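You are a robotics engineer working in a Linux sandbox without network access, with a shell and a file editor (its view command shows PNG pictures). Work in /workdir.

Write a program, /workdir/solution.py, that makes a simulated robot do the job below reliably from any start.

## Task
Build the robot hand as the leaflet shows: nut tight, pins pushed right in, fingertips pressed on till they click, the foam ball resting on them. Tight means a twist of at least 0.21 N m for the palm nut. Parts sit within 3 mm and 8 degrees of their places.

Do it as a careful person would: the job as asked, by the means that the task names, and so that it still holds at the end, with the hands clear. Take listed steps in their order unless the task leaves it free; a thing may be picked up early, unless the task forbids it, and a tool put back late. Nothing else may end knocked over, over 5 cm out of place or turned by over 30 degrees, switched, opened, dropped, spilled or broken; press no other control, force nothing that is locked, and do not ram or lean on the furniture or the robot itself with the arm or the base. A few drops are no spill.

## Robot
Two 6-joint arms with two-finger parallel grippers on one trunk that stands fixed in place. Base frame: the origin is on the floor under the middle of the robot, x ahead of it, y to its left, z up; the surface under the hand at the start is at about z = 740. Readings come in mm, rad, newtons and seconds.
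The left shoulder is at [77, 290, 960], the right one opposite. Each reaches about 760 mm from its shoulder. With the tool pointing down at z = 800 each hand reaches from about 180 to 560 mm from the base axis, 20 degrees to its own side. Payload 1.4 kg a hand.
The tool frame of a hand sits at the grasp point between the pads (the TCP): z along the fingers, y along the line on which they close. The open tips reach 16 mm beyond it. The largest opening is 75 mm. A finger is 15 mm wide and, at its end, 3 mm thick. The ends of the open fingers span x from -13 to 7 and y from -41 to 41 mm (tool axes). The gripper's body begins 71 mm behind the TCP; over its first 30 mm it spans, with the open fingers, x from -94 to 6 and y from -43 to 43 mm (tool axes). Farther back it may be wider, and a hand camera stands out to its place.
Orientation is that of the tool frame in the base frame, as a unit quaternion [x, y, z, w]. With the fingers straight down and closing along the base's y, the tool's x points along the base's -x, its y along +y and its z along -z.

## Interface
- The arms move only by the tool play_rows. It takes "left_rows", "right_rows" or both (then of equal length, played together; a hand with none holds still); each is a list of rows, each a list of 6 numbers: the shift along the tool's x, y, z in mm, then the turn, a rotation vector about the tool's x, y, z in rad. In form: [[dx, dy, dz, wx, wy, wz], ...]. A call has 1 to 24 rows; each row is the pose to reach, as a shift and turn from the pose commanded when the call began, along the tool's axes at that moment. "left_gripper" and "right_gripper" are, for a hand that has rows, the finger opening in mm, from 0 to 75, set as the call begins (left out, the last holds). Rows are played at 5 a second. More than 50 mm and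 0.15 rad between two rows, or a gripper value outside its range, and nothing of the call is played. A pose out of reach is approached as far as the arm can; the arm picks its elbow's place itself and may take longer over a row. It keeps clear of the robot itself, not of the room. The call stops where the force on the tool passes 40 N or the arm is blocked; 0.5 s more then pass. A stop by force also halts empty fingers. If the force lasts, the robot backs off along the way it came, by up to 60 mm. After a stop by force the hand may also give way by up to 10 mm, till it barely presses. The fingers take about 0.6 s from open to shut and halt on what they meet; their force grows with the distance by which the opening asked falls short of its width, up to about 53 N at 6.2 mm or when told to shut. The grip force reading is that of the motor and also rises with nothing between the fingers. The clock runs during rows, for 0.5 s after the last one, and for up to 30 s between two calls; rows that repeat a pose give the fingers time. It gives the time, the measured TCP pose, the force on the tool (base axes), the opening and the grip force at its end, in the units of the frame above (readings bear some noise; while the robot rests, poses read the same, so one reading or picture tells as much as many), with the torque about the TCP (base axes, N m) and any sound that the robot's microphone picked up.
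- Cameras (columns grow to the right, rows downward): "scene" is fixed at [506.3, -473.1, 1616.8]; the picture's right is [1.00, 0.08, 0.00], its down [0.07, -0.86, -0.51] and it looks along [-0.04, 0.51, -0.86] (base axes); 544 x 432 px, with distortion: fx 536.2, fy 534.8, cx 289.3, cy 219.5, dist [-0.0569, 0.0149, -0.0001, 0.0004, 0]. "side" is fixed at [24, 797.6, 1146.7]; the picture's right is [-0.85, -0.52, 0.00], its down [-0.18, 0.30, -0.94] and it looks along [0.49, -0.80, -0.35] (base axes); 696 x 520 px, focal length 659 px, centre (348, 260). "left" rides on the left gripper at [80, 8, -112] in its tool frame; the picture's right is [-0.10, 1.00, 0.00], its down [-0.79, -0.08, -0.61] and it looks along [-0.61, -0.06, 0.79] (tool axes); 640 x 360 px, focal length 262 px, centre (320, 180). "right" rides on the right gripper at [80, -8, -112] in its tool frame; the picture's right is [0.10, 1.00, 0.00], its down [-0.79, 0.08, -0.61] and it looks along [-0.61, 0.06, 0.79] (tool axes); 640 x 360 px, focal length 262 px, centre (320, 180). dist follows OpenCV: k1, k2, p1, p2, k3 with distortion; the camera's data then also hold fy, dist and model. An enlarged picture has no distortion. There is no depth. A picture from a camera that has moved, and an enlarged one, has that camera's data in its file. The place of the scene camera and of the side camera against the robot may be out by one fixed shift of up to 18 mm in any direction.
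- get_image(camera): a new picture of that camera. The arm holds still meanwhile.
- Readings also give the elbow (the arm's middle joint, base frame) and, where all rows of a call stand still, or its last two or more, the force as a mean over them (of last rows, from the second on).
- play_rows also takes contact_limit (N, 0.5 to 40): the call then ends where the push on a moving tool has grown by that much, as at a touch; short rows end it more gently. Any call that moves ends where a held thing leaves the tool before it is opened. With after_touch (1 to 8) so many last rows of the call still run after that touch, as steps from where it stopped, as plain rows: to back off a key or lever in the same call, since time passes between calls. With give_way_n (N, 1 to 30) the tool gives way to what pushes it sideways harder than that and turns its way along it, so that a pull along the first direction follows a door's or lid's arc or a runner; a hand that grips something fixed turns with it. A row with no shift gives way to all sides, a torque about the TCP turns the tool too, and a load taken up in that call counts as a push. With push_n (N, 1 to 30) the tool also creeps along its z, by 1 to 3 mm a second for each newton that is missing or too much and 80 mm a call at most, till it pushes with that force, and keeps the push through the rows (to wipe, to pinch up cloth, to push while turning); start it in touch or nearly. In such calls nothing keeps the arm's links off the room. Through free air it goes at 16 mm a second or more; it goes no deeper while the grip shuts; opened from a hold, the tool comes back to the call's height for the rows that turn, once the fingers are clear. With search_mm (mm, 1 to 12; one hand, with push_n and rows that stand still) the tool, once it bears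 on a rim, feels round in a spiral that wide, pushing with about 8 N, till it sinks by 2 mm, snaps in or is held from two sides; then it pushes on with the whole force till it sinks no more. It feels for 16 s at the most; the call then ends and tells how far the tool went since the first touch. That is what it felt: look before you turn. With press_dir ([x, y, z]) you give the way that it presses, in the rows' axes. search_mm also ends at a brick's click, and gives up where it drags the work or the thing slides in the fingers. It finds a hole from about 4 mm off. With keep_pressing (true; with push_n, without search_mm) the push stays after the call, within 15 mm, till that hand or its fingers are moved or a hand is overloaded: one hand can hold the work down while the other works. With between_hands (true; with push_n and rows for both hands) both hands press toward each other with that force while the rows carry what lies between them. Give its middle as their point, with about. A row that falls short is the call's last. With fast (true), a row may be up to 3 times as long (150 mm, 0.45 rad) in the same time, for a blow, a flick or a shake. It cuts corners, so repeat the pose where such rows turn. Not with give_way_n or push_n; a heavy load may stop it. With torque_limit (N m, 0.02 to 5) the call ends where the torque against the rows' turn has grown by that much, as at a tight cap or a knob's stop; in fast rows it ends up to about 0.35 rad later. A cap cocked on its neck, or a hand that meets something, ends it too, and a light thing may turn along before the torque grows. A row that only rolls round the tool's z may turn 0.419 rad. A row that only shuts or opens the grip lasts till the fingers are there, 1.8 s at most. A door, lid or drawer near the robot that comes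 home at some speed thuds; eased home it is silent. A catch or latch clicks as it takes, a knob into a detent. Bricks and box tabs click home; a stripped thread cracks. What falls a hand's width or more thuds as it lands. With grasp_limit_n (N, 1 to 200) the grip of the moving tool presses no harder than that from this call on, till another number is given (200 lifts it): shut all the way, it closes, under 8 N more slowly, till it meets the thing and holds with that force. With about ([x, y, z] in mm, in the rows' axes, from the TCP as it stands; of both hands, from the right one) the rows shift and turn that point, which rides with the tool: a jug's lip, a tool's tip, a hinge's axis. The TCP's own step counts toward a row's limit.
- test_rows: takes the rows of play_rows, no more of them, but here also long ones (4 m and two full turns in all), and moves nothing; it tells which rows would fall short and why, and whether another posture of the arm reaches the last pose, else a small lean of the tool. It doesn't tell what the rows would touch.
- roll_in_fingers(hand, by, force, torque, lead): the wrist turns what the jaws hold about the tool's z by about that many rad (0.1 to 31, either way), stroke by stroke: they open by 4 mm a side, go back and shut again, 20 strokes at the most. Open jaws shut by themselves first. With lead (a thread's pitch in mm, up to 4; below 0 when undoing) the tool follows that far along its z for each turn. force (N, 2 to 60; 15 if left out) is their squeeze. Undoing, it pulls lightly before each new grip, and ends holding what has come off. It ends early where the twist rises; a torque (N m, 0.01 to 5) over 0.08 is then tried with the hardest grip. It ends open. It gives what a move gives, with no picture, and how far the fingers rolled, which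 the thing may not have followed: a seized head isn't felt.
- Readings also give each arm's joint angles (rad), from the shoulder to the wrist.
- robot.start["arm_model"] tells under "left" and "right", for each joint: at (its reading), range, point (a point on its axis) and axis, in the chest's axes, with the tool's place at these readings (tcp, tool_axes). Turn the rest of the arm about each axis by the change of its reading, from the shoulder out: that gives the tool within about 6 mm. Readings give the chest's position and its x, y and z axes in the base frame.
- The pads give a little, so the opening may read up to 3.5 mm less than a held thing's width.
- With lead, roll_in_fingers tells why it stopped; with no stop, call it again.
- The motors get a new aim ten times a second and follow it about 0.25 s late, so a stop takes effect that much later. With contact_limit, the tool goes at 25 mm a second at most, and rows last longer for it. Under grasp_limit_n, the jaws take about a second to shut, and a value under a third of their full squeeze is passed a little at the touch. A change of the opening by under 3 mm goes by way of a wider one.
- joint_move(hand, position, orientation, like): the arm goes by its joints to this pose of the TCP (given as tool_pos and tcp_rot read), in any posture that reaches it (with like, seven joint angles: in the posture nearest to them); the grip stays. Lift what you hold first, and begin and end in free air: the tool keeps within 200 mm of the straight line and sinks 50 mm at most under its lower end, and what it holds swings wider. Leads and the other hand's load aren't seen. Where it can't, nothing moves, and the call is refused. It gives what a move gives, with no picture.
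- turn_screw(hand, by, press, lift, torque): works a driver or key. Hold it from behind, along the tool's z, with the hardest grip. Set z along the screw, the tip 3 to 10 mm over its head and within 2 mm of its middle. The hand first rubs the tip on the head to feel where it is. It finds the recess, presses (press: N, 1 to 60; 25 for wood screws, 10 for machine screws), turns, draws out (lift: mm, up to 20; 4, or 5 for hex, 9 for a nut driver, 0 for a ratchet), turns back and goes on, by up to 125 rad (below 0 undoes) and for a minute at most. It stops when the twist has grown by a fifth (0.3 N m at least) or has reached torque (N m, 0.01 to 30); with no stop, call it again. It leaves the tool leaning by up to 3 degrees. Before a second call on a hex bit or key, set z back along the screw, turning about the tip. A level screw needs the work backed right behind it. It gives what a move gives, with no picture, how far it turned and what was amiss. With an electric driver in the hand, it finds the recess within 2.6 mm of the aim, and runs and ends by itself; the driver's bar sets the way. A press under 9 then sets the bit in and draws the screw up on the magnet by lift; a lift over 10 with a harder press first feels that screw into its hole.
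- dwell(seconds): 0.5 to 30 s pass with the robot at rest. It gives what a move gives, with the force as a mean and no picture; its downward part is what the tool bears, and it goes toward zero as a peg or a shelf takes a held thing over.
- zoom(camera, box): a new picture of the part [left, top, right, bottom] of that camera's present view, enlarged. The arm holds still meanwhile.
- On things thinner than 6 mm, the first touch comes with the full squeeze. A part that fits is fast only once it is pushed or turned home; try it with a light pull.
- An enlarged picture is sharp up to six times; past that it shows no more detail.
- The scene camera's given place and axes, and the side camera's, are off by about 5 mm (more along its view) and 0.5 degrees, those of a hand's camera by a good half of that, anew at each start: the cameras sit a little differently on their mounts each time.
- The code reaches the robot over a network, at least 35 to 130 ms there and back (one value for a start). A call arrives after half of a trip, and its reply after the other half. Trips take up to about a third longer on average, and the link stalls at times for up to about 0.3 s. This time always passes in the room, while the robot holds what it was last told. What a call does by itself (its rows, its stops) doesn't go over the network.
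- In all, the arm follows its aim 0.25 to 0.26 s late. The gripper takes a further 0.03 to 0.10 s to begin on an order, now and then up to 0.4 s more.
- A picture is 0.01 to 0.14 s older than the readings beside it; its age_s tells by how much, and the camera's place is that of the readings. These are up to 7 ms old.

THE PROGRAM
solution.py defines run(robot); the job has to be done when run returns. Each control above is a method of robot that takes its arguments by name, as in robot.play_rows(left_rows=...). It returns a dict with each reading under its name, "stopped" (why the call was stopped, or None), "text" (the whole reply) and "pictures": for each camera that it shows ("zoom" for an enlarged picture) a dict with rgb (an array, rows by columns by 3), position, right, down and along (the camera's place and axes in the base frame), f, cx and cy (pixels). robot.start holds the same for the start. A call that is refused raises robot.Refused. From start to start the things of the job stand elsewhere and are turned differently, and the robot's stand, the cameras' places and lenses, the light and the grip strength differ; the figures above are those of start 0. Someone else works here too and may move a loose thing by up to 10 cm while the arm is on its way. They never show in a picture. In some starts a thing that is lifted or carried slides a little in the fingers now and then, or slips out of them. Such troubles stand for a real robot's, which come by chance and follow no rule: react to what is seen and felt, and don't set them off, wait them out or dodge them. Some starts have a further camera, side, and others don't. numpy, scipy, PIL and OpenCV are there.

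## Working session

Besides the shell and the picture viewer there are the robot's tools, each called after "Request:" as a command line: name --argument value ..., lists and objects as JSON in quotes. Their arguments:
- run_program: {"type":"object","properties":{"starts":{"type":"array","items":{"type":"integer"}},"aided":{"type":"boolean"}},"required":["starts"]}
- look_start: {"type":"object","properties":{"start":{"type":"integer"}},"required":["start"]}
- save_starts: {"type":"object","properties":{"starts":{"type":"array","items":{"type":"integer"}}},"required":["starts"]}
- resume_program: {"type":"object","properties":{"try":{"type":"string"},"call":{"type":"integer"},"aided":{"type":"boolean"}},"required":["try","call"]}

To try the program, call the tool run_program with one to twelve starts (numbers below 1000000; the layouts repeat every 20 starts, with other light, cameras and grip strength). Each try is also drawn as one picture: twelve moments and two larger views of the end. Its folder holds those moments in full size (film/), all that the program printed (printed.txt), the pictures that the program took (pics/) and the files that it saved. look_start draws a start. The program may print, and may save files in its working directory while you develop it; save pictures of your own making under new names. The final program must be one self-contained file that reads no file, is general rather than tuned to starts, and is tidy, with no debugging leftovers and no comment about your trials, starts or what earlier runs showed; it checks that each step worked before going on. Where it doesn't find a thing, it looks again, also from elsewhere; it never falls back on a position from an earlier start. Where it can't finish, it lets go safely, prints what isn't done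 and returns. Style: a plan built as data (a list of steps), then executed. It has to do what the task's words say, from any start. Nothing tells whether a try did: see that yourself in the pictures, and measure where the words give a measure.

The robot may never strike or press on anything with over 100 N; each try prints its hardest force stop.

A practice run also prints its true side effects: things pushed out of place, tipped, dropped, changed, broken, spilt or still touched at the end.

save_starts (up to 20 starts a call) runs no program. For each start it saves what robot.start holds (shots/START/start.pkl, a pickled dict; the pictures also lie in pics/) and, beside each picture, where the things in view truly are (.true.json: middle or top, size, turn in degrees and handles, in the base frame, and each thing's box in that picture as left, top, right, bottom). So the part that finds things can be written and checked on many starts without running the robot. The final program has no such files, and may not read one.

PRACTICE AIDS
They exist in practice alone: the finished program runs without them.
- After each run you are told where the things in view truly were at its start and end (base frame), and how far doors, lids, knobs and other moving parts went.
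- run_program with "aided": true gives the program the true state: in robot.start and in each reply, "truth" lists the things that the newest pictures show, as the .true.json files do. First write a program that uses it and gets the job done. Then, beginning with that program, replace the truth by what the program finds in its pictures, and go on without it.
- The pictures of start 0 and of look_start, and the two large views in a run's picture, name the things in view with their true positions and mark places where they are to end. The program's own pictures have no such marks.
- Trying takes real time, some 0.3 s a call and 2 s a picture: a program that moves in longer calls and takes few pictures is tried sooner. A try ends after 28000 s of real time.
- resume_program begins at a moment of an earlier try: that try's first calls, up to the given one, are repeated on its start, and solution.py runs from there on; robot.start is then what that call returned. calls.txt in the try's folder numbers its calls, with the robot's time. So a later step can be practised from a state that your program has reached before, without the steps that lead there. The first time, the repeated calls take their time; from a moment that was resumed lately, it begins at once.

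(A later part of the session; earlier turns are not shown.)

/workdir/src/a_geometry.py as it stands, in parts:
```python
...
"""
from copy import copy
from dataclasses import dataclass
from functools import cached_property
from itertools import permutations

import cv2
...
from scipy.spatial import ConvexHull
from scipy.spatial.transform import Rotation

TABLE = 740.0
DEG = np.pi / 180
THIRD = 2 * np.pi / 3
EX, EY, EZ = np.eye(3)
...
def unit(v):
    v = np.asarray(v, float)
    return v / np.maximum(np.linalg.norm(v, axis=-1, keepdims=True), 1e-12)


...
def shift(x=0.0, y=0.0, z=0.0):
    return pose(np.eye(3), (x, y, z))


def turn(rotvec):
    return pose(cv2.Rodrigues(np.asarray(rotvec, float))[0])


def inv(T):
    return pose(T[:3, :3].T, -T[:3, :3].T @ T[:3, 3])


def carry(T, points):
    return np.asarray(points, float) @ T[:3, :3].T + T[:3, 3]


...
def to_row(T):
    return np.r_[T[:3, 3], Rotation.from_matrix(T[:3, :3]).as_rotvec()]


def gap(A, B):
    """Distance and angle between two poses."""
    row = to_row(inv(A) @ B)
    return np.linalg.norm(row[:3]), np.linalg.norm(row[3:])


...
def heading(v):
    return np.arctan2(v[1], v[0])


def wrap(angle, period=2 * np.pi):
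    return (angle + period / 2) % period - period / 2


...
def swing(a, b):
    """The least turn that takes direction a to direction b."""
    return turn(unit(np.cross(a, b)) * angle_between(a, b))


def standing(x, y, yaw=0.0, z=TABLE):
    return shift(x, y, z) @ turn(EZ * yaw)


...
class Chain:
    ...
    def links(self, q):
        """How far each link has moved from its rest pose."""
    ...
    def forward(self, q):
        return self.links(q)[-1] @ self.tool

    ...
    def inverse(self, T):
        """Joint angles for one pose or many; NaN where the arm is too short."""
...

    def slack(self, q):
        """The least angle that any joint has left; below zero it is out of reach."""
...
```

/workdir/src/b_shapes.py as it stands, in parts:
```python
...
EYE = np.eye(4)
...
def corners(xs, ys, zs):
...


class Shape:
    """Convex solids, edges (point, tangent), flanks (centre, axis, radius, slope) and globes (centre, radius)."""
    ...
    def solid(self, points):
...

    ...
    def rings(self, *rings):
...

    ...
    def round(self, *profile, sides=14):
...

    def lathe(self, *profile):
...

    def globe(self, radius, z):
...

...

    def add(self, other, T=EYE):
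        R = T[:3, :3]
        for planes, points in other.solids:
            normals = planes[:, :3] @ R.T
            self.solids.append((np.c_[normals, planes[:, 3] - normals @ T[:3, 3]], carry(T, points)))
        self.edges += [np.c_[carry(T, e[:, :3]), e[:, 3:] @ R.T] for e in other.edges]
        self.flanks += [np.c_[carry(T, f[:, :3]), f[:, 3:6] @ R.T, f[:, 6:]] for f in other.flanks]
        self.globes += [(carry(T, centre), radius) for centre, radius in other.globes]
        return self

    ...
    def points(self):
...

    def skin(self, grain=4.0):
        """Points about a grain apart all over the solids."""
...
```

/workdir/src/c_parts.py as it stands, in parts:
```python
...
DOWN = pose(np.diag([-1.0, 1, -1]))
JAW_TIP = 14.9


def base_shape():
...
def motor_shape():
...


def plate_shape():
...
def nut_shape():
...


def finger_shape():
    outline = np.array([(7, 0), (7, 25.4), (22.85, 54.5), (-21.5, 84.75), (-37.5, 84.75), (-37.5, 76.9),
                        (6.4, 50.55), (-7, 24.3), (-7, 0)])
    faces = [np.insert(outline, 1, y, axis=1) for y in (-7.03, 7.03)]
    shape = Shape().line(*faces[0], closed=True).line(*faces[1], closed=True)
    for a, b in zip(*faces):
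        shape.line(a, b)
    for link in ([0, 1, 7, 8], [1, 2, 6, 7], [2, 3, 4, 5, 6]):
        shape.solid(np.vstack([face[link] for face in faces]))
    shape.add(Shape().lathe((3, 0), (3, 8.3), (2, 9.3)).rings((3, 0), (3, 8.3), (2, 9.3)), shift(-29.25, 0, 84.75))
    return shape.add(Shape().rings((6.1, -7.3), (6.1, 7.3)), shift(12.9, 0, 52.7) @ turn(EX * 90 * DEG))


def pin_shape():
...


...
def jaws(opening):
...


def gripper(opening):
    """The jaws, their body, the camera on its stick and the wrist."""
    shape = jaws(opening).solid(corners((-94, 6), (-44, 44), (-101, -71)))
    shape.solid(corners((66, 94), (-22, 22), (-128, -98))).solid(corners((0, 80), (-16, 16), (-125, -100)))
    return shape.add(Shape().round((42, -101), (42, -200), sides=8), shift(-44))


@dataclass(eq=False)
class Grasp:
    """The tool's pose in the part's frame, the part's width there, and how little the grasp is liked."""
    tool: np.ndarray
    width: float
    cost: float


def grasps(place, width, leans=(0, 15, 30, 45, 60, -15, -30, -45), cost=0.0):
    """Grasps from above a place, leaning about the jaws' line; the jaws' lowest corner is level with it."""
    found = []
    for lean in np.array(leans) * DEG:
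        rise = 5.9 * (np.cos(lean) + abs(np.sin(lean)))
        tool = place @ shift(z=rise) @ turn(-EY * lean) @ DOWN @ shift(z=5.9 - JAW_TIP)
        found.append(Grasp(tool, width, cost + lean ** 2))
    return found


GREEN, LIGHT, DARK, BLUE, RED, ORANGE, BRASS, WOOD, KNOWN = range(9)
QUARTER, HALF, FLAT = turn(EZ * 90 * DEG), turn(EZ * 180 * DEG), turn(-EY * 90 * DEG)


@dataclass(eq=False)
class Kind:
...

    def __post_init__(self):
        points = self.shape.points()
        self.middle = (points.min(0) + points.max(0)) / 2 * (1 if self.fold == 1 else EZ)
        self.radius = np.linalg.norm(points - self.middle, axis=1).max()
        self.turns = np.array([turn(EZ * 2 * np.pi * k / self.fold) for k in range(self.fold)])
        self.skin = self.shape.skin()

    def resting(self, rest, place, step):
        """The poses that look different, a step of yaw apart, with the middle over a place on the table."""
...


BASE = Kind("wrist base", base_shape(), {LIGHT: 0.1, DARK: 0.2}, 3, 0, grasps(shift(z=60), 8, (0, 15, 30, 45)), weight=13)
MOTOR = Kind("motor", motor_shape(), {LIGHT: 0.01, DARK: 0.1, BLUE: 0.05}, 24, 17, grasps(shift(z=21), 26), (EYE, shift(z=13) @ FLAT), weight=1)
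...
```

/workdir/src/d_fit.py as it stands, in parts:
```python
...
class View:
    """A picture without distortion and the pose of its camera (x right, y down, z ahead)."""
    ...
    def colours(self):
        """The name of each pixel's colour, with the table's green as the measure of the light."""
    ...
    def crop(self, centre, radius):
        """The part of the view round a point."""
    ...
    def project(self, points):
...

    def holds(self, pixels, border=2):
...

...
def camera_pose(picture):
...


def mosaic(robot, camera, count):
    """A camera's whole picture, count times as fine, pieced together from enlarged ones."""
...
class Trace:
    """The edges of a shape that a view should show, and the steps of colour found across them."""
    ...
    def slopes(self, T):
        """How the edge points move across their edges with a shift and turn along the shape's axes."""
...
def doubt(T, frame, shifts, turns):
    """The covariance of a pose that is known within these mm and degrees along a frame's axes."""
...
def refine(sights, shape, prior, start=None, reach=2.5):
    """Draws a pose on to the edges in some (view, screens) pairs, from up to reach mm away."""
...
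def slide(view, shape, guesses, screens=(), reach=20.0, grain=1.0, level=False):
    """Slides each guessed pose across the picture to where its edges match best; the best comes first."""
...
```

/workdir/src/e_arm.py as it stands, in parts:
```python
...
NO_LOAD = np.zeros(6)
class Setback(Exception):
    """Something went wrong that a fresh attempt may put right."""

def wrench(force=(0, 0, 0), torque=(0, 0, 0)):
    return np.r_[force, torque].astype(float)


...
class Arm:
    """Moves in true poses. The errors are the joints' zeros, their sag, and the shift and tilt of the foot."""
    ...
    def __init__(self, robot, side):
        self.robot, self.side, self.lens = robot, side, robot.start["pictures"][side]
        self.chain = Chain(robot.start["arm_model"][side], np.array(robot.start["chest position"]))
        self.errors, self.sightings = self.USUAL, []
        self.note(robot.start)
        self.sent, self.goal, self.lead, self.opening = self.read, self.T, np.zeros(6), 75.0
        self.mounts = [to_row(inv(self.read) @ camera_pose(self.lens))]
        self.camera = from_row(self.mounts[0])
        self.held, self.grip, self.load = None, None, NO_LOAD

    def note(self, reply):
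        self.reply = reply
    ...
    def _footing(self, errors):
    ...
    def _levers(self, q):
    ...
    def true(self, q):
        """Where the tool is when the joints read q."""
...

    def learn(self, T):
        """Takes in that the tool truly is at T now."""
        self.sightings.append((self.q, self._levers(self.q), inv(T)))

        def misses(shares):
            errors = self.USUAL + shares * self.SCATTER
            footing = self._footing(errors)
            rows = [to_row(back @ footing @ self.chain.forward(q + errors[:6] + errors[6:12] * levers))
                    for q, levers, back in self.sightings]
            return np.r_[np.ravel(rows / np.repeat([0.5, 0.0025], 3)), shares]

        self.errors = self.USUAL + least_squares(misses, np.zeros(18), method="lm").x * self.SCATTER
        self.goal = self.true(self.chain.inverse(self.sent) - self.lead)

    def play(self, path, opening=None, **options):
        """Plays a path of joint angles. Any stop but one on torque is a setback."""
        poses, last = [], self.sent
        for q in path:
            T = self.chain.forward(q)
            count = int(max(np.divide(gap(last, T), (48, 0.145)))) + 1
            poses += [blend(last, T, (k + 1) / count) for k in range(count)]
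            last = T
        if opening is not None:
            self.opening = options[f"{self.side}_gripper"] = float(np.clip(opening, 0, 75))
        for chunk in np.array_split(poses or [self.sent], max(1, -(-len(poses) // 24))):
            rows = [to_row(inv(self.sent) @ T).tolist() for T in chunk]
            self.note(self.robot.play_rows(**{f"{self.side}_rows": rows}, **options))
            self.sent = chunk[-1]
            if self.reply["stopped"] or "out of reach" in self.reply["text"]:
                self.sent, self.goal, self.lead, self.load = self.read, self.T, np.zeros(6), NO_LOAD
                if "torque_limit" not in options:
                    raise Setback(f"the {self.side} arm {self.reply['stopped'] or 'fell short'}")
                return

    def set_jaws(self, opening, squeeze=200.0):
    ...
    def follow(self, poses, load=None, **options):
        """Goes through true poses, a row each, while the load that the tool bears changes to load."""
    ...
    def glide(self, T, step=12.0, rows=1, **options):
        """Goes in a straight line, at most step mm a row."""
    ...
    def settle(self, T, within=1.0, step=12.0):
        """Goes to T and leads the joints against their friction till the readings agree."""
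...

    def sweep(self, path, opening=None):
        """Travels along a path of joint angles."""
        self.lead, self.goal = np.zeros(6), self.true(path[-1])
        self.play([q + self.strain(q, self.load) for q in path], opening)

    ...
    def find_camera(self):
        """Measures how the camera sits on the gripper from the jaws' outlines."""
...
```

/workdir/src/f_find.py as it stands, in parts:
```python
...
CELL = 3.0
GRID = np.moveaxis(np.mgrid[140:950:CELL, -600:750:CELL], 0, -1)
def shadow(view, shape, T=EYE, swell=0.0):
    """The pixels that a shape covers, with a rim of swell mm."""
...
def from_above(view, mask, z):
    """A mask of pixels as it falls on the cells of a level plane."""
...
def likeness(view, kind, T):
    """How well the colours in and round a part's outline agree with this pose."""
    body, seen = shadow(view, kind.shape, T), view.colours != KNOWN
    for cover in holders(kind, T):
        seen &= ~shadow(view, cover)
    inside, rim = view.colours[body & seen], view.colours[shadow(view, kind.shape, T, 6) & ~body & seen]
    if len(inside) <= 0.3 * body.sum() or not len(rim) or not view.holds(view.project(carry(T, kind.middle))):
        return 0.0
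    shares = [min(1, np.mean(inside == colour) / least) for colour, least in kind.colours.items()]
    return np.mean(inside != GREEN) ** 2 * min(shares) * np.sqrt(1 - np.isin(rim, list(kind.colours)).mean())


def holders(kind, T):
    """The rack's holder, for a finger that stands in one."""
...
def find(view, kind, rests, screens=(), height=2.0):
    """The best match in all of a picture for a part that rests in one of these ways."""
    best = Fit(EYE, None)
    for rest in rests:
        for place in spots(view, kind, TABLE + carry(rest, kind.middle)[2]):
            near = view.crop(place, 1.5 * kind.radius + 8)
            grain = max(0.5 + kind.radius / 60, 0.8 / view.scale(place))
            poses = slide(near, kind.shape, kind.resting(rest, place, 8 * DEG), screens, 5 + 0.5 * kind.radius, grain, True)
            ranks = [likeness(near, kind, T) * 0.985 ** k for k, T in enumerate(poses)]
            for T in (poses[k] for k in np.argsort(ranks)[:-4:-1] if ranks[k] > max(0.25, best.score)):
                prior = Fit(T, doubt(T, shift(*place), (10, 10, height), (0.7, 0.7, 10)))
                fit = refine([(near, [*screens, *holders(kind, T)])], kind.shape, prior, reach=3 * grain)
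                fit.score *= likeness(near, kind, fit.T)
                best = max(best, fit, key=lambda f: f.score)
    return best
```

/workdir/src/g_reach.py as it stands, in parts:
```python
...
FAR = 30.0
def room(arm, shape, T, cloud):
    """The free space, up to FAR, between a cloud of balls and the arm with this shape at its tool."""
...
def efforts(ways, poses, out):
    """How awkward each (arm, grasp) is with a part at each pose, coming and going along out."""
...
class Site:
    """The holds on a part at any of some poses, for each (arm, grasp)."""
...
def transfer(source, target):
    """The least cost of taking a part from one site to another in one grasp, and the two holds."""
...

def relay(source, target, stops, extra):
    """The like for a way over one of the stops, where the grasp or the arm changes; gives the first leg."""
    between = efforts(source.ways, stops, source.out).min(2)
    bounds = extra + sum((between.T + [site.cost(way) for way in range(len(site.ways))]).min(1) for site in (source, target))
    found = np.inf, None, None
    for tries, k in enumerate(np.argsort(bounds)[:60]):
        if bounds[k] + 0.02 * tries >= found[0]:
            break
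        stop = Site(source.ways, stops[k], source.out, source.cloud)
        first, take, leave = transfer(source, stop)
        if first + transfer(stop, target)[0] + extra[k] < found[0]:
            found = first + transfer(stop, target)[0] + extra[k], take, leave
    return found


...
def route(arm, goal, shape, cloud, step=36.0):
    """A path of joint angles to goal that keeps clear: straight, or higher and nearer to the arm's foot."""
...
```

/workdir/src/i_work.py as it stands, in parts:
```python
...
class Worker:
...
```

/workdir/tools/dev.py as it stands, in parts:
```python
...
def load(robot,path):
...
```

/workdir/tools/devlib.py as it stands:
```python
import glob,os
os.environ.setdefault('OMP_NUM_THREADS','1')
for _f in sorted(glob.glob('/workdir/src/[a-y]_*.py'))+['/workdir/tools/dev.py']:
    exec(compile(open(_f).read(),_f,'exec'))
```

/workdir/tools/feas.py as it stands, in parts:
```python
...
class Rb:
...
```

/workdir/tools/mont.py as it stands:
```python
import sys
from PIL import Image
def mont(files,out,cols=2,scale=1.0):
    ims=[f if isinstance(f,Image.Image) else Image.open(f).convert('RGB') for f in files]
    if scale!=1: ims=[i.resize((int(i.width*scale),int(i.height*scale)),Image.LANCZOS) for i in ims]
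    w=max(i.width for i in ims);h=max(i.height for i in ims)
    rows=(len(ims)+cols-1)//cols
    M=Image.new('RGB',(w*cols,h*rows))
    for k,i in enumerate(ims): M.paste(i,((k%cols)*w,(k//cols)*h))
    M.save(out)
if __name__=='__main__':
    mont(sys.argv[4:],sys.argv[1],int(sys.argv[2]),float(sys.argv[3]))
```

```bash
cd /workdir; cat > tools/t2.py <<'EOF'
from feas import *
o=pickle.load(open('/workdir/runs/014_start27/t.pkl','rb')); w=Worker(Rb(7)); L=w.arms[0]; print(L.chain.points,L.chain.wrist,L.chain.low/DEG,L.chain.high/DEG)
G=gripper(75).skin(8); rows=[]
def box(p,x=130,z0=860,z1=900): return np.linalg.norm(np.maximum(np.c_[p[:,0]-x,z0-p[:,2],p[:,2]-z1,abs(p[:,1])-400],0),axis=1)
def cyl(p,c,r,z0,z1): return np.linalg.norm(np.maximum(np.c_[np.linalg.norm(p[:,:2]-c,axis=1)-r,z0-p[:,2],p[:,2]-z1],0),axis=1)
for T,t in o:
    p=carry(T,G); q=L.chain.inverse(T); lk=L.chain.links(q); sh,el,kn=(carry(lk[j],L.chain.points[j]) for j in(1,2,3))
    seg=lambda a,b:np.linalg.norm(p[:,None]-np.linspace(a,b,15),axis=2).min()
    rows.append([('body' in t),box(p).min(),cyl(p,L.chain.foot,0,900,980).min(),cyl(p,L.chain.foot*(1,-1),0,900,1200).min(),seg(sh,el),*T[:3,3],*(q[2:]/DEG)])
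r=np.array(rows); bad=r[:,0]>0
for lo,hi in((0,1),(1,5),(5,10),(10,15),(15,20),(20,30),(30,50),(50,999)):
    m=(r[:,1]>=lo)&(r[:,1]<hi); print(lo,hi,m.sum(),bad[m].sum())
print(r[bad&(r[:,1]>10)].round()); print(np.sort(r[~bad,2])[:8],np.sort(r[~bad,3])[:8],np.sort(r[~bad,4])[:8])
EOF
python tools/t2.py
```

```text
[[  60.1  300.1  919.2]
 [  80.   301.9  960.1]
 [ 140.8  307.5 1216.9]
 [ 391.8  330.5 1205.9]
 [ 431.3  334.1 1132. ]
 [ 392.1  330.7 1096.6]] [ -44.     0.  -166.4] [-148.  -88.    2.  -88.    2. -118.] [173. 118. 175.  88. 178. 118.]
0 1 45 37
1 5 9 2
5 10 5 3
10 15 13 8
15 20 19 10
20 30 24 7
30 50 57 10
50 999 278 4
[[   1.   32.  368.  180.  218.  271.  -42.  762.   66.   73.  105.  -83.]
 [   1.   28.  203.  274.  181.  207.   75.  758.  112.   42.   98.  -25.]
 [   1.   19.  212.  368.  206.  281.   49.  791.  138.   -1.   89.   39.]
 [   1.   17.  323.  186.  262.  227.  -97.  777.  101.   23.   78.  -41.]
 [   1.   41.   19.  583.   12.  194.  327.  943.  141.   67.   54.  -13.]
 [   1.   14.  251.  298.  223.  249.   79.  762.  117.   41.  116.   85.]
 [   1.   12.  100.  609.  120.  278.  336.  783.  157.    3.   85.  -25.]
 [   1.   38.    2.  552.    3.  203.  313.  920.  154.   52.   75.    6.]
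 [   1.   30.   40.  513.    7.  151.  305.  953.  140.   77.  112.   15.]
 [   1.   27.   60.  498.   43.  203.  294.  914.  147.   67.   98.  105.]
 [   1.   33.   55.  545.   42.  183.  384.  954.  150.   58.   86.   50.]
 [   1.   37.  125.  574.  129.  204.  341.  755.  152.   26.   75.  -85.]
 [   1.   20.   15.  543.    9.  173.  380.  854.  155.   42.  127.    7.]
 [   1.   35.    4.  568.    4.  181.  367.  941.  150.   58.   63.   -8.]
 [   1.   64.   48.  509.   38.  206.  309.  956.  146.   60.  119.   44.]
 [   1.   19.  243.  272.  221.  227.  -48.  772.  142.  -31.   93.   36.]
 [   1.   22.  119.  444.  116.  212.  207.  811.  154.   27.   74.  -54.]
 [   1.   25.   38.  578.   21.  183.  400.  885.  147.   48.  110.   21.]
 [   1.   43.  239.  320.  204.  264.   44.  753.  135.   11.   76. -114.]
 [   1.   24.  103.  559.   98.  203.  378.  845.  147.   45.  110.  -58.]
 [   1.   20.  359.  150.  273.  259. -165.  828.  105.    9.   84.  -96.]
 [   1.   16.  174.  297.  160.  212.  118.  758.  121.   38.  105.  -25.]
 [   1.   13.  105.  442.  105.  188.  195.  831.  150.   40.   76.   64.]
 [   1.   44.  147.  706.  131.  154.  513.  839.  140.   32.   92.   42.]
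 [   1.   18.  435.   97.  247.  235. -243.  768.   45.   41.  104.  -13.]
 [   1.   15.  130.  686.  138.  153.  494.  754.  155.   -1.   83.   42.]
 [   1.   16.   45.  567.   24.  167.  311.  883.  139.   63.   90.    9.]
 [   1.   21.   50.  556.   37.  259.  343.  920.  156.   31.   96.   19.]
 [   1.   13.   45.  544.   32.  153.  379.  936.  144.   72.  114.   81.]
 [   1.   16.  221.  299.  199.  257.  -18.  790.  146.  -26.   70.  -70.]
 [   1.   39.    1.  562.    4.  190.  314.  913.  148.   56.   83.    5.]
 [   1.   12.  121.  647.  123.  190.  437.  809.  150.   37.   81. -103.]
 [   1.   57.   32.  484.   23.  205.  206.  935.  145.   52.   52.  -13.]
 [   1.   50.    5.  539.    2.  199.  290.  904.  150.   52.   98.    2.]
 [   1.   89.   46.  565.   43.  214.  408.  971.  140.   53.  130.   -1.]
 [   1.   17.  410.  122.  253.  212. -202.  817.   83.   35.   61. -114.]
 [   1.   29.  104.  491.  111.  203.  297.  808.  144.   48.  107.   82.]
 [   1.   11.  127.  673.  151.  258.  458.  765.  154.  -10.  106.  -16.]
 [   1.   13.  397.  163.  273.  246. -183.  788.   93.   14.   74.  -70.]]
[52.7 53.5 56.  60.2 61.8 63.1 64.1 64.2] [ 67.   72.9  77.3  83.3  86.4 101.  113.6 113.7] [38.5 39.  48.5 51.1 51.5 52.  54.  54.4]
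```

```bash
cd /workdir; cat >> tools/t2.py <<'EOF'
import itertools
P=[carry(T,G) for T,_ in o]; K=[]
for T,_ in o:
    lk=L.chain.links(L.chain.inverse(T)); K.append(np.array([carry(lk[j],L.chain.points[j]) for j in(3,4)]))
res=[]
for x,z1,mg,mk in itertools.product((125,135,145),(900,912,924),(5,12,20),(30,40,50,60)):
    d=np.array([min(box(p[::2],x,850,z1).min()-mg,box(k,x,850,z1).min()-mk) for p,k in zip(P,K)]); pred=(d<0)|(r[:,2]<62)
    res.append(((bad&~pred).sum()*3+(pred&~bad).sum(),(bad&~pred).sum(),(pred&~bad).sum(),x,z1,mg,mk))
print(np.array(sorted(res)[:8]))
x,z1,mg,mk=sorted(res)[0][3:]; d=np.array([min(box(p[::2],x,850,z1).min()-mg,box(k,x,850,z1).min()-mk) for p,k in zip(P,K)]); print(np.c_[r,d][bad&~((d<0)|(r[:,2]<62))].round())
EOF
python tools/t2.py | tail -20
```

```text
 [   1.   13.  397.  163.  273.  246. -183.  788.   93.   14.   74.  -70.]]
[52.7 53.5 56.  60.2 61.8 63.1 64.1 64.2] [ 67.   72.9  77.3  83.3  86.4 101.  113.6 113.7] [38.5 39.  48.5 51.1 51.5 52.  54.  54.4]
[[ 57  10  27 145 900   5  30]
 [ 57  10  27 145 900   5  40]
 [ 57  10  27 145 900   5  50]
 [ 57  10  27 145 900   5  60]
 [ 58   6  40 145 900  12  30]
 [ 58   6  40 145 900  12  40]
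 [ 58   6  40 145 900  12  50]
 [ 58   6  40 145 900  12  60]]
[[   1.   32.  368.  180.  218.  271.  -42.  762.   66.   73.  105.  -83.   13.]
 [   1.   28.  203.  274.  181.  207.   75.  758.  112.   42.   98.  -25.    9.]
 [   1.   37.  125.  574.  129.  204.  341.  755.  152.   26.   75.  -85.   14.]
 [   1.   22.  119.  444.  116.  212.  207.  811.  154.   27.   74.  -54.    2.]
 [   1.   43.  239.  320.  204.  264.   44.  753.  135.   11.   76. -114.   22.]
 [   1.   24.  103.  559.   98.  203.  378.  845.  147.   45.  110.  -58.    4.]
 [   1.   20.  359.  150.  273.  259. -165.  828.  105.    9.   84.  -96.    1.]
 [   1.   44.  147.  706.  131.  154.  513.  839.  140.   32.   92.   42.   27.]
 [   1.   18.  435.   97.  247.  235. -243.  768.   45.   41.  104.  -13.    1.]
 [   1.   29.  104.  491.  111.  203.  297.  808.  144.   48.  107.   82.    9.]]
```

```bash
cd /workdir; cat > tools/t3.py <<'EOF'
from model_fit import *
ims=[]
for k,cam in ((0,'side'),(3,'side'),(5,'side'),(7,'side'),(1,'scene'),(6,'scene')):
    rb=Rb(k); w=Worker(rb); v=View(rb.start['pictures'][cam]); a=min(w.arms,key=lambda a:np.linalg.norm(a.T[:3,3]-v.T[:3,3])+1e4*(not v.holds(v.project(carry(a.T,(0,0,-150))))))
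    c=v.crop(carry(a.T,(0,0,-100)),130); up=600/max(c.size); im=cv2.resize((np.sqrt(c.rgb/255)*255).astype(np.uint8),None,fx=up,fy=up,interpolation=cv2.INTER_CUBIC)
    for _,p in gripper(75).solids: cv2.polylines(im,[cv2.convexHull(np.int32((c.project(carry(a.T,p))+.5)*up))],True,(255,255,0),1)
    ims.append(Image.fromarray(im))
mont(ims,'v/a.png',3)
EOF
python tools/t3.py
```

```text
(no output)
```

View /workdir/v/a.png

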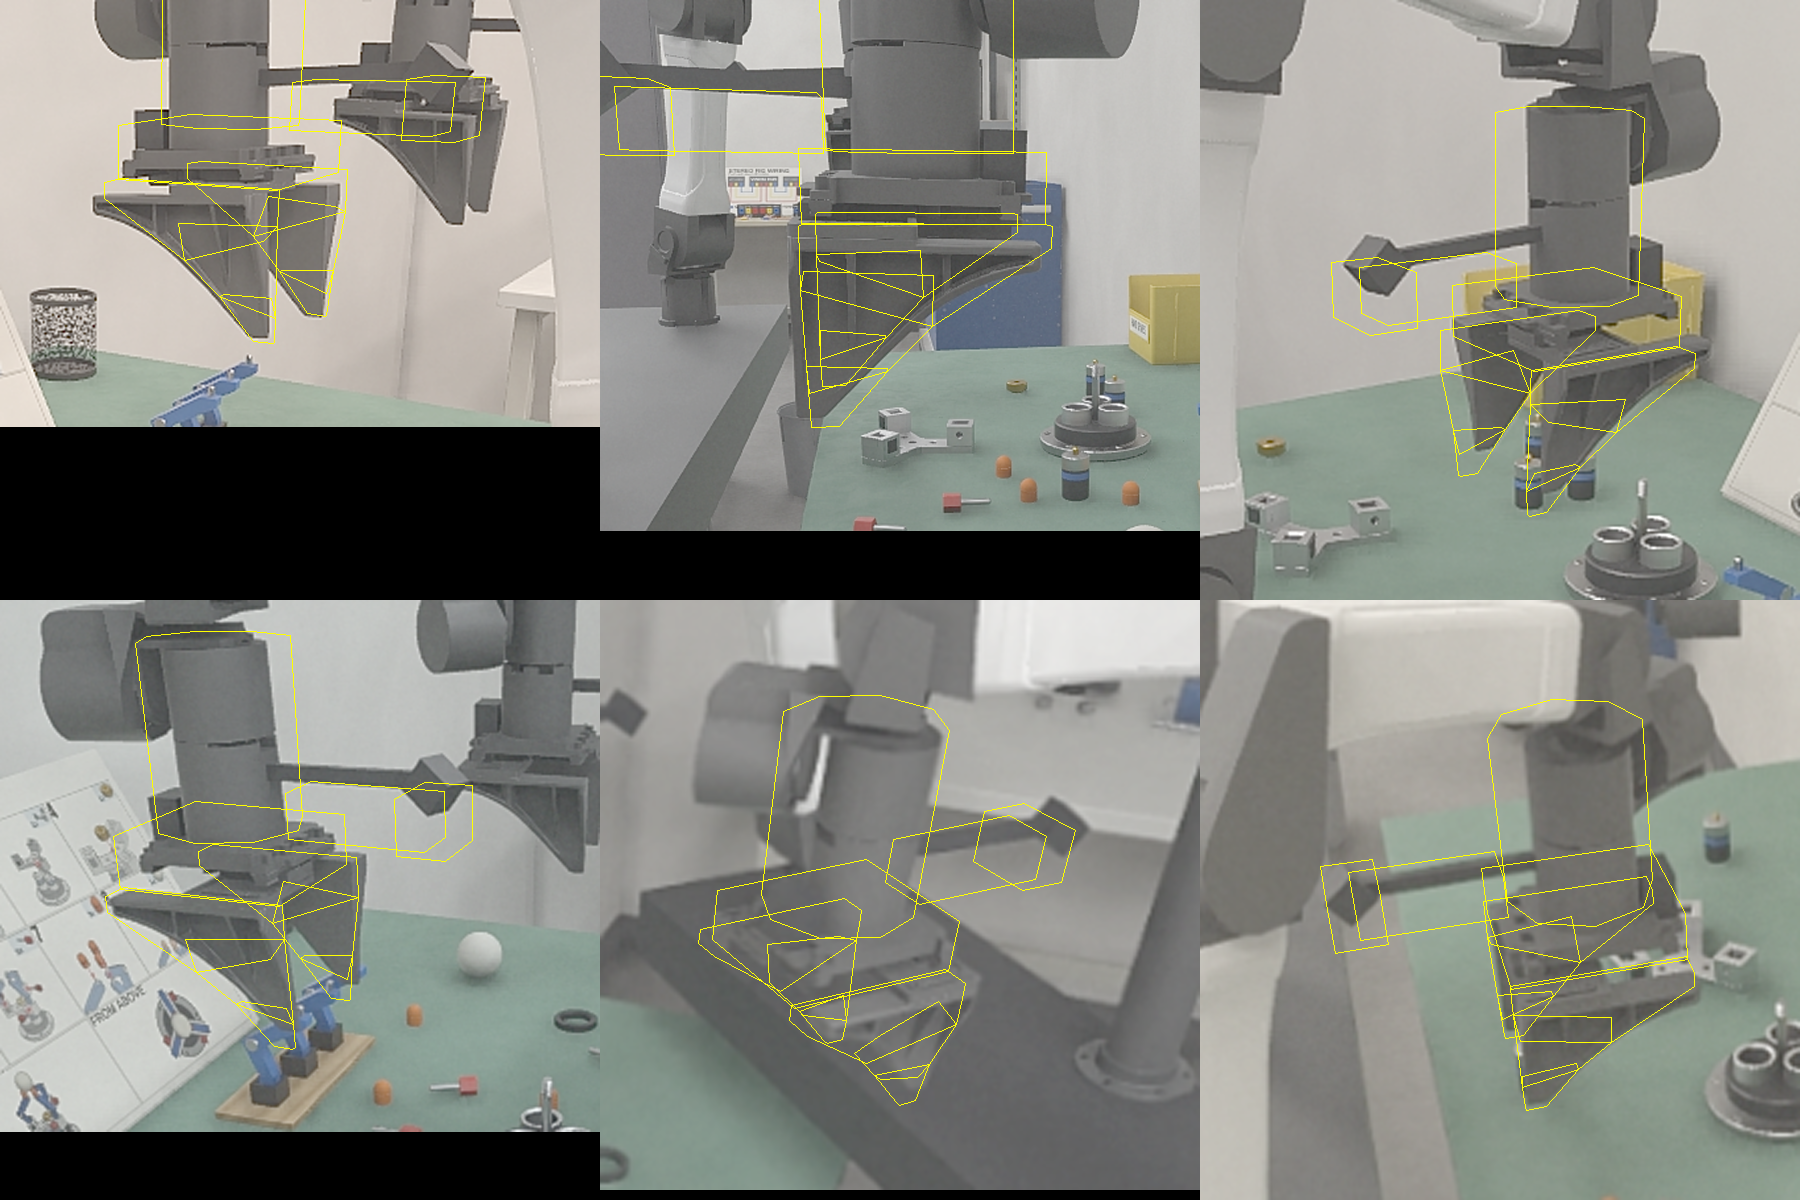

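```bash
cd /workdir; python - <<'EOF'
s=open('src/c_parts.py').read()
s=s.replace("corners((66, 94), (-22, 22), (-128, -98))).solid(corners((0, 80), (-16, 16), (-125, -100)))","corners((68, 106), (-22, 22), (-141, -103))).solid(corners((-5, 80), (-16, 16), (-135, -113)))")
a=s.index("@dataclass(eq=False)\nclass Kind"); b=s.index("    def __post_init__")
s=s[:a]+'''@dataclass(eq=False)
class Kind:
    """A sort of part.

    colours: the least share of each; gloss: the share that may mirror the table; fold: its symmetry about z.
    It enters its seat along its own -z, meets it depth mm from home and is in it at caught mm from home.
    rests: the ways in which it can lie on the table, the usual one first.
    """
    name: str
    shape: Shape
    colours: dict
    grasps: list
    count: int = 1
    fold: int = 24
    depth: float = 0.0
    caught: float = 3.0
    gloss: float = 0.0
    rests: tuple = (EYE,)
    squeeze: float = 200.0
    weight: float = 0.0

'''+s[b:]
a=s.index('BASE = Kind(')
s=s[:a]+'''BASE = Kind("wrist base", base_shape(), {LIGHT: 0.1, DARK: 0.15},
            [g for k in range(6) for g in grasps(shift(z=60) @ turn(EZ * k * 20 * DEG), 8, (0, 15, 30, 45))],
            fold=3, gloss=0.1, weight=13)
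MOTOR = Kind("motor", motor_shape(), {LIGHT: 0.01, DARK: 0, BLUE: 0.04}, grasps(shift(z=21), 26),
             count=3, depth=17, gloss=0.25, rests=(EYE, shift(z=13) @ FLAT), weight=1)
PLATE = Kind("palm plate", plate_shape(), {LIGHT: 0.4}, either_way(shift(53, 0, 11) @ QUARTER, 28),
             fold=3, depth=21, gloss=0.3, weight=2)
NUT = Kind("palm nut", nut_shape(), {BRASS: 0.6}, grasps(shift(z=3), 28), depth=14, caught=10.5)
FINGER = Kind("finger", finger_shape(), {BLUE: 0.9}, either_way(shift(z=52), 14),
              count=3, fold=1, depth=24, rests=(shift(z=7.3) @ turn(-EY * 3 * DEG),))
PIN = Kind("pin", pin_shape(), {RED: 0.4}, either_way(inv(FLAT) @ shift(-9, 0, -5.5), 18.1),
           count=3, fold=6, depth=28, caught=14, rests=(shift(z=7.9) @ FLAT,))
TIP = Kind("fingertip", Shape().lathe((8, 0), (8, 12.3)).globe(8, 12.3).rings((8, 0)), {ORANGE: 0.6},
           grasps(shift(z=3), 16), count=3, depth=9.3, caught=5.5, rests=(EYE, shift(z=8) @ FLAT))
BALL = Kind("foam ball", Shape().globe(24.9, 25), {LIGHT: 0.85}, grasps(shift(z=16), 50), depth=9, caught=5, squeeze=8)
KINDS = (BASE, PLATE, FINGER, BALL, MOTOR, NUT, PIN, TIP)
CLAMPS = either_way(inv(FLAT) @ shift(5, 0, -5) @ QUARTER, 45)
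HOLDER = Shape().solid(corners((-13, 13), (-13, 13), (-1, 21)))
'''
s=s.replace('''GREEN, LIGHT, DARK, BLUE, RED, ORANGE, BRASS, WOOD, KNOWN = range(9)
QUARTER, HALF, FLAT = turn(EZ * 90 * DEG), turn(EZ * 180 * DEG), turn(-EY * 90 * DEG)
''','''def either_way(place, width):
    return grasps(place, width) + grasps(place @ turn(EZ * np.pi), width)
''')
s=s.replace('''JAW_TIP = 14.9
''','''QUARTER, FLAT = turn(EZ * 90 * DEG), turn(-EY * 90 * DEG)
JAW_TIP = 14.9
PEG = shift(-29.25, 0, 84.75)
GREEN, LIGHT, DARK, BLUE, RED, ORANGE, BRASS, WOOD, KNOWN = range(9)
''').replace("(2, 9.3)), shift(-29.25, 0, 84.75))","(2, 9.3)), PEG)")
open('src/c_parts.py','w').write(s)

s=open('src/b_shapes.py').read()
s=s.replace("def add(self, other, T=EYE):","def add(self, other, T=EYE, swell=0.0):").replace("planes[:, 3] - normals @ T[:3, 3]]","planes[:, 3] - swell - normals @ T[:3, 3]]")
open('src/b_shapes.py','w').write(s)

s=open('src/f_find.py').read()
s=s.replace('''    shares = [min(1, np.mean(inside == colour) / least) for colour, least in kind.colours.items()]
    return np.mean(inside != GREEN) ** 2 * min(shares) * np.sqrt(1 - np.isin(rim, list(kind.colours)).mean())''','''    coloured = min(1, *(np.mean(inside == colour) / least for colour, least in kind.colours.items() if least))
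    filled = min(1, np.mean(inside != GREEN) / (1 - kind.gloss))
    return coloured * filled ** 2 * np.sqrt(1 - np.isin(rim, list(kind.colours)).mean())''')
s=s.replace("(0.7, 0.7, 10)","(height / 3, height / 3, 10)")
open('src/f_find.py','w').write(s)

s=open('src/e_arm.py').read()
s=s.replace("self.errors, self.sightings = self.USUAL, []","self.errors, self.sightings, self.earlier = self.USUAL, [], []")
a=s.index("    def learn("); b=s.index("    def play(")
s=s[:a]+'''    def learn(self, T):
        """Takes in that the tool truly is at T now. Sightings from an earlier place may lie a little off together."""
        self.sightings.append((self.q, self._levers(self.q), inv(T)))

        def misses(shares):
            errors = self.USUAL + shares[:18] * self.SCATTER
            footing = self._footing(errors)
            places = (self.sightings, footing), (self.earlier, standing(*shares[18:] * (12, 12, 0.02), 0) @ footing)
            rows = [to_row(back @ foot @ self.chain.forward(q + errors[:6] + errors[6:12] * levers))
                    for sightings, foot in places for q, levers, back in sightings]
            return np.r_[np.ravel(rows / np.repeat([0.5, 0.0025], 3)), shares]

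        self.errors = self.USUAL + least_squares(misses, np.zeros(21), method="lm").x[:18] * self.SCATTER
        self.goal = self.true(self.chain.inverse(self.sent) - self.lead)

'''+s[b:]
open('src/e_arm.py','w').write(s)
EOF
cat > src/h_bench.py <<'EOF'


# ---------------------------------------------------------------- what lies on the table

GOOD, FOUND = 0.45, 0.33


@dataclass(eq=False)
class Part:
    kind: Kind
    T: np.ndarray
    built: bool = False

    @property
    def centre(self):
        return carry(self.T, self.kind.middle)


def joined(parts):
    """One shape of several parts, in the frame of the first."""
    shape = Shape()
    for part in parts:
        shape.add(part.kind.shape, inv(parts[0].T) @ part.T)
    return shape


def balls(centres, radius):
    return np.c_[centres, np.full(len(centres), float(radius))]


def inland(mask):
    """How far each cell lies inside a mask."""
    return CELL * cv2.distanceTransform(np.uint8(mask), cv2.DIST_L2, 5)


class Bench:
    """Keeps the places of the parts, of the free table and of the things round them."""

    def __init__(self, arms):
        self.parts, self.margin = [], np.zeros(GRID.shape[:2])
        feet = np.array([arm.chain.points[0] for arm in arms])
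        board = corners((0, 50), np.arange(-380, 381, 20), (-45, -100)) + feet.mean(0)
        self.fixtures = np.vstack([balls(board, 30), *(balls(feet + EZ * rise, 56) for rise in (10, 60, 110))])

    def sort(self, kind, built=False):
        return [p for p in self.parts if p.kind is kind and p.built == built]

    def missing(self, kind):
        return kind.count - sum(p.kind is kind for p in self.parts)

    @property
    def base(self):
        return self.sort(BASE, built=True)[0]

    @property
    def built(self):
        return [p for p in self.parts if p.built]

    @property
    def body(self):
        """The wrist base and the parts that sit on it without play."""
        return [p for kind in (BASE, MOTOR, PLATE, NUT, PIN) for p in self.sort(kind, built=True)]

    def extent(self):
        """The middle and the radius of what is built."""
        top = joined([self.base, *self.built]).points()[:, 2].max()
        return carry(self.base.T, EZ * 0.45 * top), np.hypot(55, 0.45 * top)

    def move(self, part, T):
        """Gives a part a new pose; what is built together moves together."""
        change = T @ inv(part.T)
        for other in self.built if part.built else [part]:
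            other.T = change @ other.T

    def cloud(self, *without):
        skins = [balls(carry(p.T, p.kind.skin), 0 if p.built else 2) for p in self.parts if p not in without]
        return np.vstack([self.fixtures, *skins])

    def screens(self, view, centre, radius, *without):
        """The shapes of the parts that may stand before a ball of this radius."""
        sight = unit(view.T[:3, 3] - centre)
        found = []
        for part in self.parts:
            apart = part.centre - centre - max((part.centre - centre) @ sight, 0) * sight
            if np.linalg.norm(apart) < radius + part.kind.radius:
                found += holders(part.kind, part.T)
                if part not in without:
                    found.append(Shape().add(part.kind.shape, part.T, 1.5 if part.kind is FINGER and part.built else 0))
        return found

    def measure(self, arm, view, parts, prior, reach=2.5, guesses=None):
        """Fits some parts as one body to a view from a hand; gives the pose of the first."""
        shape = joined(parts)
        points = carry(prior.T, shape.points())
        radius = np.linalg.norm(points - points.mean(0), axis=1).max()
        screens = [*self.screens(view, points.mean(0), radius, *parts), Shape().add(jaws(arm.width), arm.T)]
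        fits = [refine([(view, screens)], shape, prior)]
        if reach > 2.5:
            grain = 0.5 + radius / 100
            starts = slide(view, shape, guesses or [prior.T], screens, reach, grain, level=parts[0] is not arm.held)
            fits += [refine([(view, screens)], shape, prior, start, 3 * grain) for start in starts[:2]]
        return max(fits, key=lambda fit: fit.score - 0.003 * gap(fit.T, prior.T)[0])

    def discover(self, view, kinds, tumbled=False):
        """Looks all over a view for the parts that are missing; tells whether all are found."""
        for part in self.parts:
            view.colours[shadow(view, part.kind.shape, part.T, 3)] = KNOWN
        for kind in kinds:
            while self.missing(kind):
                screens = [Shape().add(p.kind.shape, p.T) for p in self.parts if p.kind.radius > 24]
                fit = find(view, kind, kind.rests if tumbled else kind.rests[:1], screens)
                if fit.score < FOUND:
                    break
                view.colours[shadow(view, kind.shape, fit.T, 1)] = KNOWN
                part = Part(kind, fit.T, kind is BASE)
                if all(np.linalg.norm(p.centre - part.centre) > 15 for p in self.sort(kind)):
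                    self.parts.append(part)
        return not any(map(self.missing, kinds))

    def rediscover(self, view):
        """Looks all over a view for what is built."""
        whole = replace(BASE, shape=joined([self.base, *(p for p in self.built if p.kind is not BASE)]), fold=1, gloss=0.25)
        fit = find(view, whole, whole.rests)
        if fit.score > FOUND:
            self.move(self.base, fit.T)
        return fit.score > FOUND

    def chart(self, view):
        """Maps the free table. What is large and white or yellow on it is tall; the rest lies flat."""
        for part in self.parts:
            view.colours[shadow(view, part.kind.shape, part.T, 4)] = DARK if part.kind in (FINGER, BALL) else GREEN

        def patches(colour, size):
            cells = np.uint8(from_above(view, view.colours == colour, TABLE) > 0.5)
            cells = cv2.morphologyEx(cells, cv2.MORPH_CLOSE, np.ones((size, size)))
            return cv2.morphologyEx(cells, cv2.MORPH_OPEN, np.ones((size + 4, size + 4))) > 0

        free = patches(GREEN, 3)
        labels = cv2.connectedComponents(np.uint8(free))[1]
        free = labels == np.bincount(labels[free]).argmax()
        top = cv2.fillConvexPoly(np.uint8(free), cv2.convexHull(cv2.findNonZero(np.uint8(free))), 1)
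        covered = (inland(top) > 15) & ~free
        height = np.maximum(patches(LIGHT, 9) * np.minimum(1.9 * inland(~free), 340), patches(BRASS, 9) * 130)
        columns = np.dstack([GRID, height])[::4, ::4][covered[::4, ::4]]
        stacks = [(x, y, TABLE + z) for x, y, high in columns for z in np.arange(high, max(high - 50, -1), -14)]
        self.fixtures = np.vstack([self.fixtures, balls(np.reshape(stacks, (-1, 3)), 7)])
        self.margin = inland(free)

    def free_places(self, radius, *without):
        """Places on the table with this much room round them."""
        places = GRID[::7, ::7][self.margin[::7, ::7] > radius]
        cloud = self.cloud(*without)[::3]
        return places[(cdist(places, cloud[:, :2]) - cloud[:, 3]).min(1) > radius]
EOF
cat > src/i_work.py <<'EOF'


# ---------------------------------------------------------------- getting about and looking

LOOKS = ((0, 0, 0), (0, 85, 0), (30, 50, 25), (40, 0, 0), (30, -50, -25), (0, -85, 0), (-25, 0, 0))
LOOKOUTS = ((330, 100), (330, 400), (550, 400), (550, 100))


def spun(T, centre, axis, degrees):
    return [shift(*centre) @ turn(axis * angle * DEG) @ shift(*-centre) @ T for angle in degrees]


class Scout:
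    """Takes the arms through free air, one at a time, and finds things with the cameras."""

    def __init__(self, robot):
        self.robot, self.arms = robot, [Arm(robot, side) for side in ("left", "right")]
        self.bench, self.out = Bench(self.arms), list(self.arms)
        self.scene = camera_pose(robot.start["pictures"]["scene"])

    def travel(self, arm, T, opening=None):
        for other in self.arms:
            if other is not arm:
                self.park(other)
        self.out = [arm]
        self.fly(arm, T, opening)

    def fly(self, arm, T, opening=None):
        shape = gripper(max(arm.width, opening or 0))
        if arm.held:
            shape.add(arm.held.kind.shape, arm.grip.T)
        arm.sweep(route(arm, T, shape, self.bench.cloud(arm.held)), None if arm.held else opening)
        if arm.held:
            arm.held.T = arm.T @ arm.grip.T

    def park(self, arm):
        if arm in self.out:
            aside = np.sign(arm.chain.foot[1]) * 80 * DEG
            self.fly(arm, standing(*arm.chain.foot, aside, TABLE + 290) @ shift(240) @ turn(-EY * 25 * DEG) @ DOWN)
            self.out.remove(arm)

    def viewpoint(self, arm, centre, distance, pitch=0, roll=0, lean=0):
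        """A pose from which the hand's camera sees a point past the jaws, leaning more if it is far."""
        cloud, sight = self.bench.cloud(arm.held), unit((0, -0.34, 1))
        for more in range(14):
            T = turn(EZ * heading(centre[:2] - arm.chain.foot)) @ turn(-EY * (pitch + 4 * more) * DEG)
            T = T @ turn(EX * lean * DEG) @ DOWN @ turn(EZ * roll * DEG)
            T = shift(*centre) @ T @ shift(*-carry(arm.camera, sight * (distance + 8 * more)))
            if arm.slack(T) > 0.03 and room(arm, gripper(75), T, cloud) >= FAR:
                return T
        return None

    def overview(self):
        for arm in self.arms:
            if not arm.held:
                self.park(arm)
        return View(mosaic(self.robot, "scene", 3), self.scene)

    def glances(self, stations):
        """Wide views from the hands, over each (arm, place) that can be reached."""
        for arm, place in stations:
            T = self.viewpoint(arm, np.r_[place[:2], TABLE], 400 if arm.held else 340)
            if T is not None:
                with suppress(Setback):
                    self.travel(arm, T, 75)
                    view = View(mosaic(self.robot, arm.side, 2), arm.T @ arm.camera)
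                    view.colours[shadow(view, jaws(arm.width), arm.T, 2)] = KNOWN
                    yield view

    def search(self, found, near=None):
        """Looks near a place, then from the scene camera, then from all round, till found(view) holds."""
        close = [(arm, near) for arm in self.out if near is not None]
        around = [(arm, (x, y * np.sign(arm.chain.foot[1]))) for arm in [a for a in self.arms if a.held] or self.arms
                  for x, y in LOOKOUTS]
        return any(map(found, self.glances(close))) or found(self.overview()) or any(map(found, self.glances(around)))

    def muster(self, kinds, near=None):
        """Makes sure that the places of all parts of these kinds are known."""
        if any(map(self.bench.missing, kinds)) and not self.search(lambda v: self.bench.discover(v, kinds, True), near):
            raise Setback("not to be found: " + ", ".join(k.name for k in kinds if self.bench.missing(k)))

    def calibrate(self, arm):
        """Learns an arm's errors by looking at the wrist base from several sides."""
        base = self.bench.base
        arm.earlier, arm.sightings = arm.sightings or arm.earlier, []
        for distance, look in product((230, 300), LOOKS):
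            known = len(arm.sightings + arm.earlier)
            T = self.viewpoint(arm, base.centre, distance + 50 * (known < 2), *look)
            if T is None or distance > 230 and len(arm.sightings) > 5:
                continue
            with suppress(Setback):
                self.travel(arm, T, 75)
                reach = (60, 40, 25)[min(known, 2)]
                view = arm.look(base.centre, 60 + reach)
                eye = view.T[:3, 3]
                for seen in slide(view, BASE.shape, [base.T], reach=reach, grain=2):
                    T = shift(*eye) @ swing(base.centre - eye, carry(seen, BASE.middle) - eye) @ shift(*-eye) @ base.T
                    fit = Fit(T, doubt(T, T, 15, 6))
                    fit = self.bench.measure(arm, view, [base], fit, 10, spun(T, T[:3, 3], T[:3, 2], (0, 4, -4, 8, -8)))
                    for _ in range(2):
                        fit = self.bench.measure(arm, view, [base], Fit(fit.T, doubt(T, T, 15, 6)))
                    if fit.score > GOOD:
                        arm.learn(base.T @ inv(fit.T) @ arm.T)
        if len(arm.sightings) < 3:
            arm.sightings = []
            self.search(self.bench.rediscover)
            raise Setback(f"the {arm.side} hand does not see the wrist base")

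    def locate(self, arm, reach):
        """Measures what is built, from where the hand is; if it has gone, seeks it. Gives the view."""
        bench, (centre, radius) = self.bench, self.bench.extent()
        view = arm.look(centre, radius + reach)
        level = standing(*centre[:2], heading(bench.base.T[:3, 0]))
        prior = Fit(level, doubt(level, shift(*centre), (reach / 2, reach / 2, 2), (0.5, 0.5, reach / 3)))
        guesses = spun(level, centre, EZ, np.linspace(-reach / 2, reach / 2, 5))
        fit = bench.measure(arm, view, bench.body, prior, reach, guesses)
        if fit.count > 25 and fit.score < GOOD - 0.05:
            raise Astray("the hand that is being built is not where it was", bench.base)
        bench.move(bench.base, fit.T)
        return view

    def sight(self, arm, part, known=None):
        """Measures a loose part where it rests, afresh or adding to an earlier fit."""
        level = shift(*part.centre)
        view = arm.look(part.centre, part.kind.radius + (6 if known else 22))
        if known:
            fit = self.bench.measure(arm, view, [part], Fit(part.T, known.doubt + doubt(part.T, level, 0.5, 0.3)), 4)
        else:
            prior = Fit(part.T, doubt(part.T, level, (15, 15, 3), (1, 1, 10)))
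            fit = self.bench.measure(arm, view, [part], prior, 22, spun(part.T, part.centre, EZ, (0, 5, -5)))
        if fit.score < GOOD:
            raise Astray(f"the {part.kind.name} is not where it was", part)
        part.T = fit.T
        return fit

    def inspect(self, arm, part, home):
        """Looks from where it shows best how far a part that was built in stands from home."""
        bench, kind = self.bench, part.kind
        centre, radius = bench.extent()

        def telling(T):
            view = View(arm.lens, T @ arm.camera)
            screens = [*bench.screens(view, part.centre, kind.radius, part), Shape().add(jaws(75), T)]
            return np.sum(Trace(view, kind.shape, home, screens).slopes(home)[:, 2] ** 2)

        poses = [self.viewpoint(arm, centre, 140 + 1.3 * radius, *look) for look in LOOKS]
        for T in sorted((T for T in poses if T is not None), key=telling)[:-4:-1]:
            self.travel(arm, T, 75)
            seat, part.built = inv(bench.base.T) @ home, False
            try:
                view = self.locate(arm, 20)
            finally:
                part.T = home = bench.base.T @ seat
                part.built = True
            starts = [home @ shift(z=height) for height in np.arange(0, kind.depth + 3, 2)]
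            fits = [bench.measure(arm, view, [part], Fit(T, doubt(T, T, (0.4, 0.4, 1.5), 1))) for T in starts]
            fit = max(fits, key=lambda f: f.score)
            if fit.score > GOOD:
                part.T = fit.T
                return (inv(home) @ fit.T)[2, 3]
        return np.inf


# ---------------------------------------------------------------- handling parts

HOVER = 65.0
THREAD, PITCH, TIGHT = 8.0, 1.25, 0.3


def nearest_like(kind, T, near):
    """Of the poses of a part that look like T, the one that is turned least from near."""
    spin = heading((inv(T) @ near)[:3, 0])
    return T @ turn(EZ * (spin if kind.fold >= 6 else spin - wrap(spin, 2 * np.pi / kind.fold)))


class Handler(Scout):
    """Picks parts up, puts them down and puts them in their seats."""

    def __init__(self, robot):
        super().__init__(robot)
        self.way, self.shunned = None, []

    def ways(self, options):
        return [way for way in product(self.arms, options) if way not in self.shunned]

    def source(self, part, options=None):
        return Site(self.ways(options or part.kind.grasps), part.T @ part.kind.turns, EZ * HOVER, self.bench.cloud(part))

    def stops(self, part):
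        """Poses in which a part could be put down nearby, each with its like poses."""
        kind, places = part.kind, self.bench.free_places(part.kind.radius + 22, part)
        places = places[np.argsort(np.linalg.norm(places - (part.centre + self.bench.base.centre)[:2] / 2, axis=1))[:70]]
        if not len(places):
            raise Setback(f"no room to put the {kind.name} down")
        return np.array([T @ kind.turns for place in places for T in kind.resting(kind.rests[0], place, 30 * DEG)])

    def reach_for(self, part, hold):
        """Brings the open jaws round a part, measuring it on the way down."""
        arm, grasp = self.way = hold.arm, hold.grasp
        tool, fit = inv(part.T) @ hold.T @ grasp.tool, None
        self.travel(arm, shift(z=HOVER) @ part.T @ tool, hold.opening)
        arm.retreat, arm.clear = arm.goal, hold.opening
        for height in (18, 0):
            if part.built and part.kind is not BASE:
                self.locate(arm, 6)
            else:
                fit = self.sight(arm, part, fit)
            arm.settle(shift(z=height) @ part.T @ tool, 3 if height else 1.2)
        arm.retreat = shift(z=HOVER) @ arm.goal
        return tool

    def pick(self, part, hold):
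        arm, tool = hold.arm, self.reach_for(part, hold)
        arm.set_jaws(0, part.kind.squeeze)
        if abs(arm.width + 1 - hold.grasp.width) > 3.5:
            raise Setback(f"the jaws missed the {part.kind.name}")
        grip = inv(arm.T) @ part.T
        pinch = carry(grip @ tool, (0, 0, 9))
        grip = shift(pinch[0], 0, pinch[2]) @ swing((grip @ tool)[:3, 1], EY) @ shift(*-pinch) @ grip
        start = arm.T[2, 3]
        arm.glide(shift(z=16) @ arm.goal, 6, load=wrench(EZ * part.kind.weight))
        if arm.T[2, 3] < start + 6:
            raise Setback(f"the {part.kind.name} does not come up")
        arm.held, arm.grip = part, Fit(grip, doubt(grip, shift(z=9), (0.7, 0.4, 0.7), 0.5))
        arm.back_off()

    def put_down(self, hold):
        arm = hold.arm
        self.travel(arm, shift(z=HOVER) @ hold.T @ inv(arm.grip.T))
        self.check_grip(arm)
        tool, arm.retreat, arm.clear = hold.T @ inv(arm.grip.T), arm.goal, hold.opening
        arm.settle(shift(z=8) @ tool, 2)
        arm.glide(shift(z=-3) @ tool, 2.5, load=NO_LOAD)
        arm.held.T, arm.held = shift(*(arm.T - tool)[:2, 3]) @ hold.T, None
        arm.back_off()

    def put_aside(self, part):
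        """Moves a part, held or lying, to a free place."""
        poses, cloud = self.stops(part).reshape(-1, 4, 4), self.bench.cloud(part)
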